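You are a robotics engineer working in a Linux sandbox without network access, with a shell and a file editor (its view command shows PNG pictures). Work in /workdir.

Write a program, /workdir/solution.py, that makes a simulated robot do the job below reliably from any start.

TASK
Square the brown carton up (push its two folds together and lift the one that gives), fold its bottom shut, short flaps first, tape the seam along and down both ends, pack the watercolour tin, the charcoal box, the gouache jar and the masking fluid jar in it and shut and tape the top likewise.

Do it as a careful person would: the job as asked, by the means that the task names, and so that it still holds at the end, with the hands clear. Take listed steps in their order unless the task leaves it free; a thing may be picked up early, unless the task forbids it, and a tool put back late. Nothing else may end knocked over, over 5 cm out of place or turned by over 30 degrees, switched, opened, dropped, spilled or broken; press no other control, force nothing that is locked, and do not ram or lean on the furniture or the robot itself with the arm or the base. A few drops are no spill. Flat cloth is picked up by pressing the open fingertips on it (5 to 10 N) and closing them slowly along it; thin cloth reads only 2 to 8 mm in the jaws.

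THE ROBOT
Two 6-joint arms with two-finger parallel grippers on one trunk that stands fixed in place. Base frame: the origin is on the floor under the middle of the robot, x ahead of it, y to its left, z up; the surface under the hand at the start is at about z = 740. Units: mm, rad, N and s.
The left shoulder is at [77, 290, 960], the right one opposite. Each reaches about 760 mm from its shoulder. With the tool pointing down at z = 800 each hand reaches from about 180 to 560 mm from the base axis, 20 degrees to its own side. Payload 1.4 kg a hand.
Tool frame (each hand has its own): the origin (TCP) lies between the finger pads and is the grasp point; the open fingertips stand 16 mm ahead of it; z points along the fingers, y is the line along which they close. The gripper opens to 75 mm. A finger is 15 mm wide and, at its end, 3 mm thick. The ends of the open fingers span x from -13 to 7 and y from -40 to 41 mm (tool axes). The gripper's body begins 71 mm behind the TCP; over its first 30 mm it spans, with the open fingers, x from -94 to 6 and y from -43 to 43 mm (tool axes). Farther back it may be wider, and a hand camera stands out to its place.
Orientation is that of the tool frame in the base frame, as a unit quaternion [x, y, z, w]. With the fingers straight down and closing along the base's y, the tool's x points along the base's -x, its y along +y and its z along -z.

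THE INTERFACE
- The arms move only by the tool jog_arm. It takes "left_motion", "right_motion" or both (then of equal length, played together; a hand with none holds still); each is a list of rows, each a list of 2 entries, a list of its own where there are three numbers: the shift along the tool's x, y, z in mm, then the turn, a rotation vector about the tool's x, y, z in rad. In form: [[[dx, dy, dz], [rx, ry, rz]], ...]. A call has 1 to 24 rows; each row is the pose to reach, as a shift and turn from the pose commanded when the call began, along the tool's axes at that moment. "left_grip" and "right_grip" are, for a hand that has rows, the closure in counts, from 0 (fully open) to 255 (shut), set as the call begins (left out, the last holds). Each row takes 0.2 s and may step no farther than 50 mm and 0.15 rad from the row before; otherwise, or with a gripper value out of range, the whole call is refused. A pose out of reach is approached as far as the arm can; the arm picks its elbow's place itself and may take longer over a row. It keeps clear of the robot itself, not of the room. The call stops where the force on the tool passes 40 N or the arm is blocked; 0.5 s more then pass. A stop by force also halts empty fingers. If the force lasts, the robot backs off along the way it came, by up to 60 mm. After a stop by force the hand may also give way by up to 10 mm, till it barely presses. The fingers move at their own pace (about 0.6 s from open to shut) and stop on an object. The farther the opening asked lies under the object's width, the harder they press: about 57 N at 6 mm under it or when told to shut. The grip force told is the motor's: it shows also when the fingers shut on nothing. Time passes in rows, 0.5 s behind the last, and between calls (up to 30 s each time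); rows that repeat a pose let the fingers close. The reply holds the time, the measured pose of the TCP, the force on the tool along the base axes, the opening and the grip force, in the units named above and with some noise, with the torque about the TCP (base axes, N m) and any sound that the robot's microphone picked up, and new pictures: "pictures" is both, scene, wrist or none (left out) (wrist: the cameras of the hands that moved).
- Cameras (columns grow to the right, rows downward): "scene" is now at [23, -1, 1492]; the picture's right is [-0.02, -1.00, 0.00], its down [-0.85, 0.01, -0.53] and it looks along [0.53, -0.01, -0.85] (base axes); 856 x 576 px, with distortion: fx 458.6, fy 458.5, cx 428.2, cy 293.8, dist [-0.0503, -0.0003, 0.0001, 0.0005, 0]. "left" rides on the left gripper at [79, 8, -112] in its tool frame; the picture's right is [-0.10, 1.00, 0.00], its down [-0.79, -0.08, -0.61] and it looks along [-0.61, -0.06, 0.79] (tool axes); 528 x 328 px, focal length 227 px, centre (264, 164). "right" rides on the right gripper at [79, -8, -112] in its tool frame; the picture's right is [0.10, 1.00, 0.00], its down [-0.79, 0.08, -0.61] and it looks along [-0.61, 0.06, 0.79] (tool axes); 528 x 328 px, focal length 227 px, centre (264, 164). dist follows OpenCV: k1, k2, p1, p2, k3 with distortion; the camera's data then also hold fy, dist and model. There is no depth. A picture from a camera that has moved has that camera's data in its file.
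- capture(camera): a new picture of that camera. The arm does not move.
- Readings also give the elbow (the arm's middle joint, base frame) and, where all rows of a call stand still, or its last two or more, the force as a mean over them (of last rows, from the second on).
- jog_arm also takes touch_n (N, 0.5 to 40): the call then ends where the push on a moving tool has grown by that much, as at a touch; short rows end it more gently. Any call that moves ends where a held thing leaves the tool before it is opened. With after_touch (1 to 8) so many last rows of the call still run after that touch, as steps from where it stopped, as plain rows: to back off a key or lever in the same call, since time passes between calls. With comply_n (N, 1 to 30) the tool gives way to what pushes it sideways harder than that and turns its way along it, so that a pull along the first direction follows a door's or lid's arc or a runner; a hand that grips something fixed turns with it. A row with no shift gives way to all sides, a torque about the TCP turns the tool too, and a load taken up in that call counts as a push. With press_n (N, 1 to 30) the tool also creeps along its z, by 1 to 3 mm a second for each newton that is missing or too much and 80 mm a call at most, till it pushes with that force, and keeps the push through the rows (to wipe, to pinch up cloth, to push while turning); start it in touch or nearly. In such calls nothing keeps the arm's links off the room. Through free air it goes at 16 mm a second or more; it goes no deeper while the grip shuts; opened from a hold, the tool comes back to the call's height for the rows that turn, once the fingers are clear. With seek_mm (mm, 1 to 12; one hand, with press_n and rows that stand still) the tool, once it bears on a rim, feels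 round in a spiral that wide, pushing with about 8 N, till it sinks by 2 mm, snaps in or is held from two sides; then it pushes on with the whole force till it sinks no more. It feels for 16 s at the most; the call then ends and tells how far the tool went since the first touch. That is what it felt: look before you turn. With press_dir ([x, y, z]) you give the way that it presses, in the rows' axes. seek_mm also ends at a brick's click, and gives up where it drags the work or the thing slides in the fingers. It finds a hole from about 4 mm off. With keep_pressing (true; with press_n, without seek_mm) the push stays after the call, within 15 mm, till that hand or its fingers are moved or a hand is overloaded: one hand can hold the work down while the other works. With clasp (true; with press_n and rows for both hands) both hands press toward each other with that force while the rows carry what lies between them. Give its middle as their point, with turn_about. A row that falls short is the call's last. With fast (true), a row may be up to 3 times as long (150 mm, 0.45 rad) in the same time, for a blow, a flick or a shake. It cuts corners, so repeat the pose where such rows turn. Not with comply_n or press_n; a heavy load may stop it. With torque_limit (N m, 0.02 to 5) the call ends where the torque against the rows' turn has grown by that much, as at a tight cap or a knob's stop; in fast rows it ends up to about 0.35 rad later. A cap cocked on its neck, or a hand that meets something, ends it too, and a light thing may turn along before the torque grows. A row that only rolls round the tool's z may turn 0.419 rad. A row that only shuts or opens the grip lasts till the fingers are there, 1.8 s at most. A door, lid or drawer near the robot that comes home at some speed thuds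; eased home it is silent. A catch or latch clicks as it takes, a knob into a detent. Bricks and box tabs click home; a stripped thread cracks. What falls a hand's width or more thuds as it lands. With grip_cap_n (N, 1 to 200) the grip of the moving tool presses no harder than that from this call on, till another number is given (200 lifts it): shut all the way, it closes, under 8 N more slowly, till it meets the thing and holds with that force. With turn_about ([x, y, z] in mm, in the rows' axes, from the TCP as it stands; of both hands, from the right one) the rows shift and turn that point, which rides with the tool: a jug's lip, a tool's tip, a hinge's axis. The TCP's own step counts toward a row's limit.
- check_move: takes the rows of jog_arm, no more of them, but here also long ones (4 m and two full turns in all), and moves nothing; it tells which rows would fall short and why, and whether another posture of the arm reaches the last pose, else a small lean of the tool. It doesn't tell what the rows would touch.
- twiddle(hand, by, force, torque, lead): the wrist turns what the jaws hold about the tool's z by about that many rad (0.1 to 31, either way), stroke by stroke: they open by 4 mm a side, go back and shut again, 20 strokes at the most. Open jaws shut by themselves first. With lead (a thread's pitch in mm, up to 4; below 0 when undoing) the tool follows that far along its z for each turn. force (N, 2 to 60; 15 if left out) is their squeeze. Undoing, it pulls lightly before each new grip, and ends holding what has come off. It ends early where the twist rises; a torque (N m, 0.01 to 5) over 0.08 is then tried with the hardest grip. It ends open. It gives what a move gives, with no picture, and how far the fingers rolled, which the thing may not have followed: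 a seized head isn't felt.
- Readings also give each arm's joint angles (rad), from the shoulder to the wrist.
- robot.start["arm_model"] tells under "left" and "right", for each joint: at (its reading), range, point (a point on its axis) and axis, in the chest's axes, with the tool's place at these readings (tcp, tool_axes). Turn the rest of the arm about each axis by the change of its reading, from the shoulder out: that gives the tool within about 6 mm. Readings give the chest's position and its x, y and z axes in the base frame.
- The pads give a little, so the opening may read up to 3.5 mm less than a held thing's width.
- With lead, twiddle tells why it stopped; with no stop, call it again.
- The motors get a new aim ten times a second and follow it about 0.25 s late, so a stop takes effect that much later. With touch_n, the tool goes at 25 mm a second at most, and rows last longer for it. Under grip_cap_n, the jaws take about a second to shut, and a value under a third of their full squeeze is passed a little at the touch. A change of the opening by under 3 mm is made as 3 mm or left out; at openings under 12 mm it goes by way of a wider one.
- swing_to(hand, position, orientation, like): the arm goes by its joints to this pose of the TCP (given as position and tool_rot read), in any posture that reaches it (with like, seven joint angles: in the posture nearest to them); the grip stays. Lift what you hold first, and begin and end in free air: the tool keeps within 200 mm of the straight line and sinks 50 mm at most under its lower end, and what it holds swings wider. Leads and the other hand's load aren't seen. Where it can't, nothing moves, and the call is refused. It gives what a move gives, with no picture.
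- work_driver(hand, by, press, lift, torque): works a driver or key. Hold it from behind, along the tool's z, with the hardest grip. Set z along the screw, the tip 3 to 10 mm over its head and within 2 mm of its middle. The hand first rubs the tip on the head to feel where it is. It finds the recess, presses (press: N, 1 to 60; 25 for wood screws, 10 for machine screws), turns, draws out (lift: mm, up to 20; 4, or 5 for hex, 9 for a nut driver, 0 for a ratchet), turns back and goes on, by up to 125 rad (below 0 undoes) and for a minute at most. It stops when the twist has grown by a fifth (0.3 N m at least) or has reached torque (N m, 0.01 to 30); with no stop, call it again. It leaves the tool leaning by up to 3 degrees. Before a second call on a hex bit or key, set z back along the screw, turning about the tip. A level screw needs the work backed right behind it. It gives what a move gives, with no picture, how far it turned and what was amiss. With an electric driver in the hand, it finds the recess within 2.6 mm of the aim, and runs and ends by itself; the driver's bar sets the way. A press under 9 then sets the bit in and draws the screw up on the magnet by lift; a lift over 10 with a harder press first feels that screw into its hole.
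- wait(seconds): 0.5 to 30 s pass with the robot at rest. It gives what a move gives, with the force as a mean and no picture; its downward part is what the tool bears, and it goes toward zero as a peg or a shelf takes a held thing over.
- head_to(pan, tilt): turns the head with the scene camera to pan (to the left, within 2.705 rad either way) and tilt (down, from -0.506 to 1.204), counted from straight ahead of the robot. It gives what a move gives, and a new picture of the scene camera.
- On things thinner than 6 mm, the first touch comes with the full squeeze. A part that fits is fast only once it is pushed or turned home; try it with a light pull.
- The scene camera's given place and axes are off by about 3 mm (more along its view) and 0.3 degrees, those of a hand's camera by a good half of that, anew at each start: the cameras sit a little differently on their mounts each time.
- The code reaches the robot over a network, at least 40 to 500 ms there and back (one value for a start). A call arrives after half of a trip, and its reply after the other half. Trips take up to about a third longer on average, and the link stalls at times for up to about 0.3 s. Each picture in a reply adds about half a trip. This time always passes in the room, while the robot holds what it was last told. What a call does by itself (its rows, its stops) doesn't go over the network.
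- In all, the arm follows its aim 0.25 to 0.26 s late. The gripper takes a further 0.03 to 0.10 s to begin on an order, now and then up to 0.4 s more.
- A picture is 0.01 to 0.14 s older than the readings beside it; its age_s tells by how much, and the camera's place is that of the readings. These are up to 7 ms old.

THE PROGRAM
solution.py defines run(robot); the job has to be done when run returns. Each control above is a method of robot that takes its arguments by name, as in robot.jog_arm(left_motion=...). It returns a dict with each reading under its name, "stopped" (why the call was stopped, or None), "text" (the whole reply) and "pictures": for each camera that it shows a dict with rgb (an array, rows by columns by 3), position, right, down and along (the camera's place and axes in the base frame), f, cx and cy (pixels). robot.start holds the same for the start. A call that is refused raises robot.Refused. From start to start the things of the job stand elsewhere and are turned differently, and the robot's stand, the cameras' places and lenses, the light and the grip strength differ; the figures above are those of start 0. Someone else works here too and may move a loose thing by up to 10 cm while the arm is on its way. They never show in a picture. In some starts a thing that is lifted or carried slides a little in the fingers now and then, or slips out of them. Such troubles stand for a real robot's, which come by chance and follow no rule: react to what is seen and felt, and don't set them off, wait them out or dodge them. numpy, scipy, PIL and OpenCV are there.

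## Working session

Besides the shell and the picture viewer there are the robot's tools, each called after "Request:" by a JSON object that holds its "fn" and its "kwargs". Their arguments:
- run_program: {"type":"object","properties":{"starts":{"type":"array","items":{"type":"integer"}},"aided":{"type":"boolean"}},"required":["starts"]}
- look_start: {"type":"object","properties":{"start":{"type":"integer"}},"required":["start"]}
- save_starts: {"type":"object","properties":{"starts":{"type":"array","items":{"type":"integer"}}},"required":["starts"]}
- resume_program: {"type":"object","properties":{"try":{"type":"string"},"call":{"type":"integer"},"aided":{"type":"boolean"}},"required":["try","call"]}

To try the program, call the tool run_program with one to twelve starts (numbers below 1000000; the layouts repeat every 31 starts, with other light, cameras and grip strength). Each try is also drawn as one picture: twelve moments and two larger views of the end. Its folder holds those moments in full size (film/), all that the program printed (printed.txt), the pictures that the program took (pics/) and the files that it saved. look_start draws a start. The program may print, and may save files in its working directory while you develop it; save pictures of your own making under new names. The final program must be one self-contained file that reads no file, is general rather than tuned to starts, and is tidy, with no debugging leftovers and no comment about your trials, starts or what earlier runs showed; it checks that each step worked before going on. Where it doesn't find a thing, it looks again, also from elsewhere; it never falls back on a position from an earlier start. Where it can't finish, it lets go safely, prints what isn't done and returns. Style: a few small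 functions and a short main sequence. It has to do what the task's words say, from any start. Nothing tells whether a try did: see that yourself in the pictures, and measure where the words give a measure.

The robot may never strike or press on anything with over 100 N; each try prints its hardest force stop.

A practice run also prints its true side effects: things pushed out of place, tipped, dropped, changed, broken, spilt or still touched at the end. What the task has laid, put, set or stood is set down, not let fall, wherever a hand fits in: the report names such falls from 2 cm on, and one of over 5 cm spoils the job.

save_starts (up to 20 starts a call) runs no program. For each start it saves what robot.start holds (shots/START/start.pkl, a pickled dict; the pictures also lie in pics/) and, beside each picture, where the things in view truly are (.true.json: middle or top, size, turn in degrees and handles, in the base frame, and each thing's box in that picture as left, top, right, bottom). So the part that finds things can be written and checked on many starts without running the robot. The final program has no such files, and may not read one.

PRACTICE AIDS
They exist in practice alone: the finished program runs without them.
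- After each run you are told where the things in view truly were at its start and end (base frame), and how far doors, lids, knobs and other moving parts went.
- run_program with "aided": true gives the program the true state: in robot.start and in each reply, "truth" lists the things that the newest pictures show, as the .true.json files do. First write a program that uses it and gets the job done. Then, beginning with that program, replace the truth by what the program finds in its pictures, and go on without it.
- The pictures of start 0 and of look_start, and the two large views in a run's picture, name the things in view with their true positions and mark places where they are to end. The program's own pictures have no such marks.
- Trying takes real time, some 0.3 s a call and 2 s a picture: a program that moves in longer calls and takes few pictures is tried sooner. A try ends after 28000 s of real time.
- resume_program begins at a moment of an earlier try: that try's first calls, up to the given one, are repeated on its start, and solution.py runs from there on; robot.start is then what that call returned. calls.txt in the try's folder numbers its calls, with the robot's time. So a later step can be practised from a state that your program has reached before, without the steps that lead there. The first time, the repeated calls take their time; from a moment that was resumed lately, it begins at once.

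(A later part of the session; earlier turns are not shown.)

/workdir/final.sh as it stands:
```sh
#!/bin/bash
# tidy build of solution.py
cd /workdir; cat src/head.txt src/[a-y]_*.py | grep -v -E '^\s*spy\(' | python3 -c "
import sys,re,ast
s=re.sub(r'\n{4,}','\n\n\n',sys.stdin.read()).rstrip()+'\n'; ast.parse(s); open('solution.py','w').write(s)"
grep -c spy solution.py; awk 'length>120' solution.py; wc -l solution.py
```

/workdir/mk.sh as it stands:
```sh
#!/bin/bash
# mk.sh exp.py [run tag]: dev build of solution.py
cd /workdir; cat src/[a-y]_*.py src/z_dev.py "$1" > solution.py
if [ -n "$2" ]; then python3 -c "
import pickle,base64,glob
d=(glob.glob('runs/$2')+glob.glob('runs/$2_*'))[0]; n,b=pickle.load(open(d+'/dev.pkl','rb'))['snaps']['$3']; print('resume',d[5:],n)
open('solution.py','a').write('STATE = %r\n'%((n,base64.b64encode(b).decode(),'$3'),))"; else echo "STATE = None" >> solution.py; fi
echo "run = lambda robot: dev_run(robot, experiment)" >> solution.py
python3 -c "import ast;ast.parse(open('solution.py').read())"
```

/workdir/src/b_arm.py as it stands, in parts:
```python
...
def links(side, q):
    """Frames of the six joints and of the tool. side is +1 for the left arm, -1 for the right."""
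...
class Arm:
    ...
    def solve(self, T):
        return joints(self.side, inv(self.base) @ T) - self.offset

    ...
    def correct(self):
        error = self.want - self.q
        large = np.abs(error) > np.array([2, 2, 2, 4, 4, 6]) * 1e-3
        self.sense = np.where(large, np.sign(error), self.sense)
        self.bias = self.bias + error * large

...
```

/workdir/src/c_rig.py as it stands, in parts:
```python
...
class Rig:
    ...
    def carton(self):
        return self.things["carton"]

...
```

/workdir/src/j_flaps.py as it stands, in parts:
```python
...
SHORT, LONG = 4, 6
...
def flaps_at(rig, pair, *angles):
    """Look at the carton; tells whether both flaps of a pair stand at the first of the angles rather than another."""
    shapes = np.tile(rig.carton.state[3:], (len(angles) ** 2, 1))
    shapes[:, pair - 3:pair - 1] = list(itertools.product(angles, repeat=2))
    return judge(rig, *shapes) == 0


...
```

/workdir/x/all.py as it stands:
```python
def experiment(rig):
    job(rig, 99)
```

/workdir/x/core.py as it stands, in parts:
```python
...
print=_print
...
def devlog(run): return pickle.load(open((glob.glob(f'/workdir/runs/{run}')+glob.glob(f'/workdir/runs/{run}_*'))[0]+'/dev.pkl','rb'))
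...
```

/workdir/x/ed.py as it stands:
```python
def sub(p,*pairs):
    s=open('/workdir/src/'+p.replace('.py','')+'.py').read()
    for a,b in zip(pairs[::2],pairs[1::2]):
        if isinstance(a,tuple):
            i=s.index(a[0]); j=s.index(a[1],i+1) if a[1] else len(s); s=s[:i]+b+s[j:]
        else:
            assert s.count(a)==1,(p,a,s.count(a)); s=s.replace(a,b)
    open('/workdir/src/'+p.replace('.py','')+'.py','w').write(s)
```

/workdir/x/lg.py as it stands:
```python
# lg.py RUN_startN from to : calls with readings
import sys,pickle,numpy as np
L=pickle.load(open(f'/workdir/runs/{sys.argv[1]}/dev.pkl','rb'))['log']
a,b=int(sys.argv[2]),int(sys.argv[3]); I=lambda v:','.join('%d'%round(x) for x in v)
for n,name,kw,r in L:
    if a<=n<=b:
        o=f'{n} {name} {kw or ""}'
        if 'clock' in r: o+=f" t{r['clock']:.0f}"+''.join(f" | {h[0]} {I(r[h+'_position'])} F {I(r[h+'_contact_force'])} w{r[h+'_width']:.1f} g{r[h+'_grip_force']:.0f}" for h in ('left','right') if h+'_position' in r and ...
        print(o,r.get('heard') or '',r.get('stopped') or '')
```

```bash
cd /workdir; d=runs/088_start600; sed -n 1,20p $d/log.txt | cut -c1-200; sed -n 208,226p $d/log.txt | cut -c1-200; cd x; python3 lg.py 088_start600 460 500 l | cut -c1-150; cat t22.py; cat ../src/z_dev.py
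```

```text
SNAP 0 0 t=0
STEP 0 get_ready
  carton [ 476.5 -156.7   -2.     2.     0.     0.     0.     0.     0. ]
  true #22  [430.0, -87.0, 813.0] -92.0 tilt 0
SNAP 1 22 t=45
STEP 1 square_up
   judge 1.00 477,-157,-2,2,0,0,0,0,0
   judge 0.00 477,-157,-2,85,0,0,0,0,0
   judge 0.79 443,-155,-91,59,0,0,0,0,0
   judge 0.76 455,-160,-91,51,0,0,0,0,0
   judge 1.00 477,-157,-2,2,0,0,0,0,0
   last look #34 charcoal box 0.00 2 0.00
   put look #45 charcoal box 1.00 4 0.01
   last look #53 gouache jar 0.00 31 0.00
Trouble: the gouache jar has been moved.
   last look #69 gouache jar 0.00 0 0.00
Trouble: the fingers don't get round the gouache jar.
   last look #86 gouache jar 0.00 0 0.00
   put look #97 gouache jar 0.00 0 0.00
  square 7 #123 lw:9 [370.0, -87.0, 814.0] -90.0 tilt 0
STEP 10 lead_by_flap
  carton [ 453.1 -183.1  -73.5   92.9  -57.   -57.     0.     0.     3. ]
  true #418 b_f:89 f_f:90 l_f:89 ltf:-59 lw:87 r_f:89 rtf:-55 [451.0, -183.0, 748.0] -164.0 tilt 90
SNAP 11 418 t=744
STEP 11 pack watercolour tin
   last look #426 masking fluid jar 0.00 2 0.00
   put look #437 masking fluid jar 0.89 7 0.00
   last look #445 gouache jar 0.00 4 0.00
   put look #456 gouache jar 0.00 0 0.00
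   last look #481 watercolour tin 0.00 0 0.00
Trouble: a move ended early: stopped in row 6 (left hand): the force on the tool passed its limit at 40 N (the readings are from after the stop); the commanded pose is now the measured one.
Trouble: no hand can move the watercolour tin.
Trouble: no hand gets at the watercolour tin.
Trouble: no hand gets at the watercolour tin.
Trouble: no hand gets at the watercolour tin.
Trouble: no hand gets at the watercolour tin.
ERR Trouble('no hand gets at the watercolour tin') ['experiment:2288', 'job:2257', 'attempt:2062', 'pack:2000', 'approach:921', 'choose:1987', 'move_thing:1193', 'approach:921', 'choose:1186', 'bring_
460 capture {'camera': 'scene'}  
461 jog_arm {'left_grip': 255, 'grip_cap_n': 200, 'right_grip': 255} t832 | l 589,453,897 F -1,0,1 w0.0 g37  
462 jog_arm {'left_grip': 255, 'grip_cap_n': 200, 'right_grip': 255} t836 | l 692,190,851 F -4,0,1 w0.0 g37  
463 capture {'camera': 'left'}  
464 capture {'camera': 'scene'}  
465 jog_arm  t838 | l 708,184,793 F -4,0,2 w0.0 g37  
466 jog_arm  t840 | l 710,186,795 F -4,1,2 w0.0 g37  
467 jog_arm  t841 | l 709,186,789 F -4,0,2 w0.0 g37  
468 jog_arm  t844 | l 749,136,791 F -4,2,1 w0.0 g36  
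469 jog_arm  t845 | l 753,140,790 F -5,1,2 w0.0 g38  
470 jog_arm  t846 | l 737,151,851 F 3,-1,0 w0.0 g37  
471 jog_arm  t852 | l 466,569,945 F 3,2,1 w0.0 g37  
472 jog_arm  t856 | l 220,580,1005 F 1,2,1 w0.0 g37  
473 capture {'camera': 'scene'}  
474 jog_arm {'left_grip': 0, 'grip_cap_n': 200, 'right_grip': 0} t864 | l 702,58,846 F -4,2,1 w75.1 g0  
475 jog_arm {'left_grip': 0, 'grip_cap_n': 200, 'right_grip': 0} t866 | l 703,58,848 F -3,1,1 w75.1 g0  
476 capture {'camera': 'left'}  
477 capture {'camera': 'scene'}  
478 jog_arm  t868 | l 729,66,831 F -5,2,2 w75.1 g0  
479 jog_arm  t869 | l 711,66,795 F 5,-2,-1 w75.1 g0  
480 capture {'camera': 'left'}  
481 capture {'camera': 'scene'}  
482 jog_arm  t872 | l 727,58,816 F -8,1,4 w75.1 g0  stopped in row 6 (left hand): the force on the tool passed its limit at 40 N (the readings are fro
483 jog_arm  t873 | l 717,63,784 F -3,0,0 w75.1 g0  
484 jog_arm  t875 | l 717,62,784 F -3,1,-1 w75.1 g0  
485 swing_to {'hand': 'right', 'position': [215.62778661619873, -575.5504796814541, 1054.9459863405214], 'orientation': [0.4929996172595471, 0.8635973
486 jog_arm  t880 | l 688,55,971 F -5,2,-2 w75.1 g0  
487 swing_to {'hand': 'left', 'position': [683.2897167107019, 48.98937752108615, 962.2088031832925], 'orientation': [-0.12595203076058722, 0.849471629
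488 jog_arm  t887 | l 220,581,1006 F 3,2,0 w75.1 g0  
489 capture {'camera': 'scene'}  
490 jog_arm {'left_grip': 255, 'grip_cap_n': 200, 'right_grip': 255} t896 | l 636,456,886 F -4,-1,0 w0.0 g37  
491 jog_arm {'left_grip': 255, 'grip_cap_n': 200, 'right_grip': 255} t900 | l 733,172,844 F -4,0,1 w0.0 g37  
492 capture {'camera': 'left'}  
493 capture {'camera': 'scene'}  
494 jog_arm  t902 | l 754,165,795 F -5,0,2 w0.0 g37  
495 jog_arm  t903 | l 754,163,793 F -5,1,2 w0.0 g38  
496 jog_arm  t905 | l 754,162,791 F -3,0,2 w0.0 g37  
497 jog_arm  t907 | l 777,108,798 F -6,2,3 w0.0 g37  
498 jog_arm  t908 | l 771,100,786 F -2,1,2 w0.0 g37  
499 jog_arm  t910 | l 752,109,844 F 3,0,0 w0.0 g37  
500 jog_arm  t916 | l 492,576,937 F 3,2,-1 w0.0 g37  
# colour counts inside the carton from right-wrist pictures at over_flap; and stance recognition on 076_start8
import core
from core import *
def restore(run,tag):
    D=devlog(run); rig,_=Unpick(D['snaps'][tag][1]); new=the_things()
    for k,t in rig.things.items(): new[k].state,new[k].level=t.state,t.level
    rig.things=new; rig.table_colours=[]
    for a in rig.arms: a.table_colours=[]
    return rig,D
def view(rig,c,f,last):
    for a in rig.arms: a.read(last)
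    arm={'left':rig.left,'right':rig.right}.get(c); pic=loadpic(f)
    return mkview(rig,pic,arm.pose@arm.camera if arm else camera_of(pic)@rig.head,arm)
def warm(rig,run,P):
    r0,_=restore(run,'1')
    for n,c,f,last,r in P[:14]:
        if n>2: view(r0,c,f,last)
    rig.table_colours=r0.table_colours
    for a,b in zip(rig.arms,r0.arms): a.table_colours=b.table_colours
if __name__=='__main__':
  for run in ('076_start3','076_start19','076_start22'):
    rig,D=restore(run,'12'); P,log=pictures(rundir(run)); warm(rig,run,P)
    for k in range(11,15):
        a,b=D['snaps'][str(k)][0],D['snaps'][str(k+1)][0]
        n,c,f,last,r=[p for p in P if a<p[0]<=b and p[1]=='right'][-1]
        v=view(rig,c,f,last); px=v.project(at(rig.carton.frame,patch(range(-62,63,2),range(-92,93,2),30)))
        print(run,k,{h:int(((v.sample(v.colours[h],px)>0.7)&v.visible(px)).sum()) for h in ('blue','black','yellow','pink')},v.visible(px).mean().round(2))
  run='076_start8'; rig,D=restore(run,'11'); P,log=pictures(rundir(run)); warm(rig,run,P); core.spy=lambda r,t,v:print(t,v)
  V={n:view(rig,c,f,last) for n,c,f,last,r in P if n in (415,416,424,427,418)}; print(list(V))
  it=rig.things[ITEMS[0]]; it.state[:2]=509,18
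  best_stance(rig,ITEMS[0],[V[415]],300); best_stance(rig,ITEMS[0],[V[415],V[424],V[427]],120)

# ======================================================================= DEV LAYER (not in the final program)
import pickle, os, base64, time, traceback
np.set_printoptions(precision=1, suppress=True, linewidth=220)
TRUTH = {}
DEV = dict(n=0, log=[], snaps={}, pics=0, arms=[], text=[])
_print = print


def print(*a, end='\n'):
    DEV['text'].append(' '.join(map(str, a)))
    if globals().get('DRY'): _print(*a)



class Spy:
    def __init__(s, robot):
        s.robot, s.start = robot, robot.start
        s.Refused = getattr(robot, 'Refused', RuntimeError)
        s.note(robot.start)

    def note(s, r):
        DEV['last'] = r
        for t in r.get('truth', []):
            TRUTH[t['name'].replace('brown carton ', '')] = t

    def __getattr__(s, name):
        def call(**kw):
            r = getattr(s.robot, name)(**kw)
            DEV['n'] += 1
            s.note(r)
            small = {k: v for k, v in kw.items() if 'motion' not in k}
            DEV['log'].append((DEV['n'], name, small, {k: v for k, v in r.items() if k not in ('pictures', 'text')}))
            if name == 'jog_arm' and 'rig' in DEV:
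                DEV['arms'].append((DEV['n'], [(a.name, a.want, a.sense, a.bias, a.push, bool(a.held), a.goal, a.offset, a.base) for a in DEV['rig'].arms if a.name + '_motion' in kw]))
            return r
        return call


def snap(rig, tag):
    robot, rig.robot = rig.robot, None
    DEV['snaps'][tag] = (DEV['n'], None if globals().get('DRY') else Pick((rig, TRUTH)))
    rig.robot = robot
    print('SNAP', tag, DEV['n'], 't=%.0f' % next((l[3]['clock'] for l in DEV['log'][::-1] if 'clock' in l[3]), 0))


def show(rig, tag=''):
    o = f"{tag} #{DEV['n']}"
    I = lambda v: ','.join('%d' % round(x) for x in v)
    r = next((l[3] for l in DEV['log'][::-1] if 'clock' in l[3]), None)
    for a in rig.arms:
        T, G = a.pose, a.goal
        o += f" | {a.name[0]} p {I(T[:3,3])} off {I(T[:3,3]-G[:3,3])} deg {I(np.degrees(turn_of(T@inv(G))))} F {I(r[a.name+'_contact_force']) if r else ''} w {a.width:.0f}"
    print(o)


def dev_run(robot, main):
    spy = Spy(robot)
    if STATE:
        DEV['n'], blob = STATE[0], base64.b64decode(STATE[1])
        rig, old = Unpick(blob)
        TRUTH.update({**old, **TRUTH})
        rig.robot = spy
    else:
        rig = Rig(spy)
    DEV['rig'] = rig
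    try:
        main(rig)
    except Exception as e:
        print('ERR', repr(e), [f'{f.name}:{f.lineno}' for f in traceback.extract_tb(e.__traceback__)[1:]])
    finally:
        rig.look()
        pickle.dump({k: v for k, v in DEV.items() if k not in ('last', 'rig')}, open('dev.pkl', 'wb'))
        open('log.txt', 'w').write('\n'.join(DEV['text']) + '\n')
        _print(DEV['text'][-1][:200], 'cpu %.0f' % time.process_time())
        robot.head_to(pan=2.5, tilt=-0.5)


class _P(pickle.Pickler):
    def persistent_id(s, o):
        return o.__name__ if isinstance(o, type) and globals().get(o.__name__) is o and o.__module__ == Rig.__module__ else None


class _U(pickle.Unpickler):
    def persistent_load(s, name):
        return globals()[name]


def Pick(o):
    import io
    f = io.BytesIO(); _P(f).dump(o); return f.getvalue()


def Unpick(b):
    import io
    return _U(io.BytesIO(b)).load()




def true_states():
    T, o = TRUTH, {}
    if 'inside' in T:
        t = T['inside']; m = np.array([*t['top'][:2], 0.]) + 45 * heading(t['yaw'] + 90, 0) + 70 * heading(t['yaw'], 0)
        o['carton'] = [m[0], m[1], wrap(t['yaw'] + 90)]
    for k, n, d in (('tape gun', 'red tape gun', 0),) + tuple((n, n, 90) for n in ITEMS):
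        if n in T: o[k] = [*T[n]['centre'][:2], T[n]['yaw'] + d]
    return o


def errors(rig, tag='', names=None):
    t = true_states()
    print(tag, 'ERRS', ' '.join('%s %s' % (k[:4], ','.join('%.0f' % v for v in [*(rig.things[k].state[:2] - t[k][:2]), wrap(rig.things[k].state[2] - t[k][2], rig.things[k].period or 1e-3)])) for k in t if not names or k in names))


def flaps(tag=''):
    T = TRUTH
    print(tag, '#%d' % DEV['n'], ' '.join(''.join(w[0] if w != 'bottom' else '_' for w in k.split()) + ':%d' % t['now'] for k, t in sorted(T.items()) if 'now' in t and abs(t['now']) > 3 and k not in ('back wall', 'right wall')), T.get('inside', {}).get('top'), T.get('inside', {}).get('yaw'), 'tilt', T.get('brown carton', {}).get('tilt'))


def spy(rig, tag, value):
    if globals().get('DRY'): return
    if tag == 'judge': return print('   judge %.2f' % value[0], ','.join('%d' % round(v) for v in value[1:]))
    if tag in ('last look', 'put look'): return print('  ', tag, '#%d' % DEV['n'], value[0], '%.2f %.0f %.2f' % value[1:])
    if tag in ('stance', 'packed'): return print('  ', tag, value)
    if tag == 'longs': return flaps(f'  longs {value} F ' + ' '.join('%.1f/%.0f' % (np.linalg.norm(a.push), apart(a.pose, a.goal)[0]) for a in rig.arms))
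    if tag == 'moved': return print('  MOVED', value)
    if tag == 'tape': return print('  tape', ' '.join('%.2f' % v for v in value))
    if tag == 'roll':
        heard = DEV['last'].get('heard')
        return print('  roll #%d' % DEV['n'], ','.join('%d' % round(v) for v in value[:3]), '->', ','.join('%d' % round(v) for v in value[3:]), heard or '')
    if tag in SPY:
        rig.look(rig.right) if tag in ('gun', 'mouth', 'slot') else rig.look()
    if tag in SPY + ('square', 'true'): flaps(f'  {tag} {value}')
    show(rig, f'  {tag} {value}')
    if tag == 'parted': print('  heard', rig.heard)


SPY = 'gun', 'slot', 'shorts', 'parted'


def carton_error(rig):
    c, t = rig.carton, TRUTH.get('inside')
    print('  carton', c.state)
    flaps('  true')


def job(rig, last=99, retry=True):
    first = int(STATE[2]) if STATE else 0
    for i, (_, step, *arguments) in enumerate(STEPS):
        if first <= i <= last:
            snap(rig, str(i))
            print('STEP', i, step.__name__, *[a for a in arguments if not callable(a)])
            attempt(rig, step, *arguments) if retry else step(rig, *arguments)
            carton_error(rig)
    snap(rig, str(last + 1))
    print('DONE')
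```

```bash
cd /workdir/x; cat > t60.py <<'E'
import sys
from core import *
run=sys.argv[1]; a,b=int(sys.argv[2]),int(sys.argv[3]); hand=sys.argv[4]
D=devlog(run); L={l[0]:l for l in D['log']}
np.set_printoptions(precision=0,suppress=True,linewidth=200)
for n,arms in D['arms']:
    if a<=n<=b:
        for name,want,sense,bias,push,held,goal,offset,base in arms:
            if name==hand:
                q=np.delete(L[n][3][name+'_joint angles'],2); side=1 if hand=='left' else -1
                P=base@links(side,q+offset)[-1]
                print(n,'want',want*1000,'err',(q-want)*1000,'sense',sense*1,'bias',bias*1000,'goal',goal[:3,3],'off',P[:3,3]-goal[:3,3], 'pitch %.0f'%np.degrees(np.arccos(-goal[2,2])))
print(offset*1000,base[:3,3])
E
python3 t60.py 088_start600 462 484 left; grep -E "^47[89]|^48[0-3]" ../runs/088_start600/calls.txt | cut -c1-900
```

```text
462 want [  152.   912.  1392.     9.  1277. -1897.] err [ 9. -6. -3.  5. -1.  5.] sense [ 1.  1. -1. -1. -1. -1.] bias [-0. -0. -0.  0.  0. -0.] goal [699. 204. 822.] off [-0. -6.  4.] pitch 43
465 want [  161.  1097.  1277.   -58.  1272. -1904.] err [ 3. -6.  2. -1.  4.  9.] sense [ 1.  1. -1. -1. -1. -1.] bias [-0. -0. -0.  0.  0. -0.] goal [714. 194. 766.] off [ 0. -1.  3.] pitch 43
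466 want [  161.  1097.  1277.   -58.  1272. -1904.] err [-2. -4. -1. -5. -3. -0.] sense [-1.  1. -1. -1. -1. -1.] bias [-3.  6. -0.  0. -4. -9.] goal [714. 194. 766.] off [2. 0. 3.] pitch 43
467 want [  161.  1104.  1276.   -64.  1272. -1904.] err [-2. -3.  0. -1. -3. -0.] sense [-1.  1. -1. -1. -1. -1.] bias [-3.  5. -0.  0. -4. -9.] goal [714. 194. 763.] off [1. 1. 2.] pitch 43
468 want [  233.  1345.   773.   180.  1331. -1834.] err [  4. -12.  14.  -5.   1.   1.] sense [ 1.  1. -1.  1.  1.  1.] bias [-2.  1. -0.  0. -3. -5.] goal [756. 148. 763.] off [-1. -2.  3.] pitch 43
469 want [  233.  1345.   773.   180.  1331. -1834.] err [ -3.   6. -16.   2.   1.  -0.] sense [-1.  1. -1.  1.  1.  1.] bias [ -6.  13. -14.   5.  -3.  -5.] goal [756. 148. 763.] off [3. 2. 3.] pitch 43
470 want [  224.  1133.   958.   208.  1325. -1841.] err [-6. -4. -9. 10. -2.  1.] sense [-1. -1.  1.  1. -1. -1.] bias [-5.  3. -4.  4. -3. -5.] goal [742. 157. 822.] off [2. 3. 5.] pitch 43
471 want [-1050.   150.  1550.  1200.  1571.     0.] err [ 488.  382. -225. -388. -105. -716.] sense [-1. -1.  1.  1.  1.  1.] bias [-0.  0. -0.  0. -1. -0.] goal [ 231.  564. 1005.] off [236.  -4. -69.] pitch 7
472 want [-1050.   150.  1550.  1200.  1571.     0.] err [ -9.  -5.   9.  -1. -14.  -5.] sense [-1. -1.  1.  1.  1.  1.] bias [-0.  0. -0.  0. -1. -0.] goal [ 231.  564. 1005.] off [-1. -1. -1.] pitch 7
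474 want [ 425. 1189.  824.  170. 1990.  502.] err [  3.   5. -32.  25. -13.   2.] sense [ 1.  1. -1. -1.  1.  1.] bias [-0.  0. -0.  0. -0. -0.] goal [708.  75. 821.] off [ 1. -5.  5.] pitch 53
475 want [ 425. 1189.  824.  170. 1990.  502.] err [  4.   7. -33.  18.  -7.   2.] sense [ 1.  1. -1. -1.  1.  1.] bias [-0.  0. -0.  0. -0. -0.] goal [708.  75. 821.] off [ 2. -5.  6.] pitch 53
478 want [ 406. 1366.  574.  238. 1978.  490.] err [ -5.   4. -45.   1.  -1.  -1.] sense [-1.  1. -1.  1. -1. -1.] bias [-0.  0. -0.  0. -0. -0.] goal [727.  79. 795.] off [ 9. -0. 15.] pitch 53
479 want [ 406. 1366.  574.  238. 1978.  490.] err [ 6. 16. 11. 24. -1. -1.] sense [ 1. -1.  1.  1. -1. -1.] bias [ 5. -4. 45.  0. -0. -0.] goal [727.  79. 795.] off [-10.   0. -18.] pitch 53
482 want [ 397. 1591.  233.  351. 1971.  483.] err [  32. -191.  319. -189.   66.  -33.] sense [-1.  1. -1.  0. -1. -1.] bias [ 5. -1.  5.  0. -0. -0.] goal [737.  80. 764.] off [ -3. -10.  30.] pitch 53
483 want [ 429. 1400.  552.  162. 2037.  450.] err [ -5.  35.   3.  40. -23.  14.] sense [ 0. -0.  0. -0.  0.  0.] bias [0. 0. 0. 0. 0. 0.] goal [735.  70. 794.] off [-12.   5. -31.] pitch 57
[ -6.  -7.   9. -20. -17.  77.] [ 1. -4. -2.]
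478 867.9 s jog_arm
479 869.1 s jog_arm
480 869.3 s capture
481 869.7 s capture
482 871.8 s jog_arm
483 873.4 s jog_arm
```

```bash
cd /workdir/x; cp -r ../src ../src_e17; cat > e18.py <<'E'
from ed import sub
sub('b_arm',
"STIFFNESS = ", "DRAW_IN = np.array([0, -0.49, 1, -0.51, 0, 0])\nSTIFFNESS = ",
'''        """The pose to command next so that the tool gets to T, pushing as told."""
''','''        """The pose to command next so that the tool gets to T, pushing as told. The elbow stays a little bent."""
''',
'''        q = self.solve(T)
        self.sense = np''','''        q = self.solve(T)
        q = q + DRAW_IN * max(0, 0.43 - q[2])
        self.sense = np''',
'''    def correct(self):
        error = self.want - self.q
''','''    def correct(self):
        """Take up what the joints lack of their aim; near full stretch, the elbow's bend hardly moves the tool."""
        error = self.want - self.q
        error = error - DRAW_IN * error[2] * (self.want[2] < 0.8)
''')
sub('k_tape',
'''    if rig.carton.state[6:8].min() < 70 or not flaps_at(rig, LONG, 90, 50):
        return False
''','''    if rig.carton.state[6:8].min() < 70:
        return False
    flaps_at(rig, LONG, 90)
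''')
E
python3 e18.py; cd ..; ./mk.sh x/all.py; cd x; cat dry2.py | head -60; cat > t61.py <<'E'
# how often has the elbow been near stretch, and in which steps?
import glob,collections
from core import *
C=collections.Counter(); M={}
for d in sorted(glob.glob('../runs/08[78]_*')):
    D=devlog(d.split('/')[-1]); S=sorted((v[0],int(k)) for k,v in D['snaps'].items())
    for n,arms in D['arms']:
        step=[k for m,k in S if m<n][-1]
        for name,want,*_ in arms:
            if want[2]<0.8: C[step,name]+=1; M[step,name]=min(M.get((step,name),9),want[2])
for k in sorted(C): print(k,C[k],round(M[k],2))
E
python3 t61.py
```

```text
# kinematic dry run of the whole job on true layouts, with collision warnings: dry2.py n [n...]
import core,sys,time
from core import *
core.DRY=True; P=core._print
def fakeshove(rig,name,*a):
    shove(rig,name,*a); t=rig.things[name]; sh=at(inv(t.frame),(60,300,0)); side=np.sign(sh[1]); end=-np.sign(sh[0])
    t.expect(t.frame@shift(-end*34)@Rz(-35*side*end)@shift(end*34)); P('shove',name)
def go(n):
    rig=fake(n); st=rig.robot.start; clock=[0]; warn={}; now=['']
    class R:
        start=st; Refused=ZeroDivisionError
        def __getattr__(s,k):
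            def f(**kw):
                clock[0]+=0.2*max([len(v) for k,v in kw.items() if 'motion' in k]+[0])+.7
                for a in rig.arms:
                    if a.name+'_grip' in kw:
                        a.width=75*(1-kw[a.name+'_grip']/255); fr=sys._getframe(); names=[]
                        while fr: names.append(fr.f_code.co_name); fr=fr.f_back
                        if 'pick' in names: a.width=min((t for k,t in rig.things.items() if k!='carton'),key=lambda t:np.hypot(*(t.state[:2]-a.goal[:2,3]))).width-1
                        elif {'lead_by_flap','true_up'}&set(names) and a.width<1: a.width=3
                    a.q=a.want
                return dict(stopped=None,heard='rip, rip, rip')
            return f
    rig.robot=R(); rig.look=lambda arm=None:None
    def sight(rig,name,*a,**k): rig.known.add(name); return 1
    def judge(rig,*shapes):
        fr=sys._getframe(1); k=fr.f_code.co_name; i=0
        if k in('square_up','tip_over'): i=(fr.f_locals['_']>0)==(k=='square_up')
        rig.stand_aside(); rig.carton.state=np.r_[rig.carton.state[:3],shapes[int(i)]]; return int(i)
    core.judge=judge; core.shove=fakeshove; core.tape_shows=lambda *a:1; core.sight=sight; core.feel_table=lambda rig,poses: rig.move(poses); core.print=lambda *a,**k:None
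    old=core.Arm.aim
    def aim(a,T):
        r=old(a,T); fr=sys._getframe(); names=[]
        while fr: names.append(fr.f_code.co_name); fr=fr.f_back
        where=next(k for k in names if k not in ('aim','move','relax','grip','follow','<dictcomp>','<listcomp>','roll','shear','stand_aside','first_end','seam','last_end','cover'))
        def note(k,v,lim):
            key=now[0],where,a.name[0],k
            if v<lim and v<warn.get(key,(99,))[0]: warn[key]=(round(float(v),2 if k=='slack' else None),[int(x) for x in T[:3,3]])
        note('slack',a.slack(T),0.03)
        if where!='travel':
            c,rad=a.balls(a.want); c,rad=c[3:],rad[3:]
            for k,b in zip(('trunk','pole','shL','shR','leaflet','kit'),rig.fixed[1:]): note(k,(b.distance(c)-rad).min(),5)
            for k in rig.known-{'carton'}:
                if where not in('pick','put') and not rig.things[k].level: note(k[:5],min((b.distance(c)-rad).min() for b in rig.things[k].boxes()),0)
        return r
    core.Arm.aim=aim; t0=time.time()
    try:
        for i,(_,step,*args) in enumerate(STEPS):
            now[0]=i
            if i: step(rig,*args)
    except Trouble as e: warn['FAIL',now[0]]=str(e),[f.name for f in traceback.extract_tb(e.__traceback__)[1:]]
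    core.Arm.aim=old
    P(n,'t=%d cpu %d'%(clock[0],time.time()-t0),'; '.join(' '.join(map(str,k))+' '+str(v) for k,v in warn.items()),flush=True)
for n in sys.argv[1:]: go(int(n))
(0, 'left') 7 0.77
(1, 'left') 110 0.32
(1, 'right') 21 0.54
(5, 'left') 8 0.22
(5, 'right') 91 0.53
(6, 'right') 4 0.71
(11, 'left') 20 0.23
(11, 'right') 14 0.62
(12, 'left') 20 0.64
(12, 'right') 9 0.68
(13, 'left') 47 0.51
(13, 'right') 7 0.56
(14, 'left') 59 0.55
(14, 'right') 17 0.54
(18, 'left') 1 0.74
(18, 'right') 17 0.51
(19, 'right') 30 0.63
```

```bash
cd /workdir/x; timeout 500 python3 dry2.py 11 16 2>&1 | cut -c1-600; cd ..; ./final.sh
```

```text
shove watercolour tin
11 t=1185 cpu 44 11 drag l water (-18, [751, 145, 761]); 13 travel r slack (0.01, [407, -201, 992]); 18 carry l trunk (-5, [304, -25, 814]); 18 lay_tape r trunk (-1, [220, 44, 931])
16 t=1086 cpu 33 13 travel r slack (0.02, [407, -182, 991]); 14 travel r slack (0.01, [405, -194, 992]); 18 carry l trunk (-5, [304, -40, 814]); 18 lay_tape r trunk (-1, [220, 30, 931])
0
2093 solution.py
```

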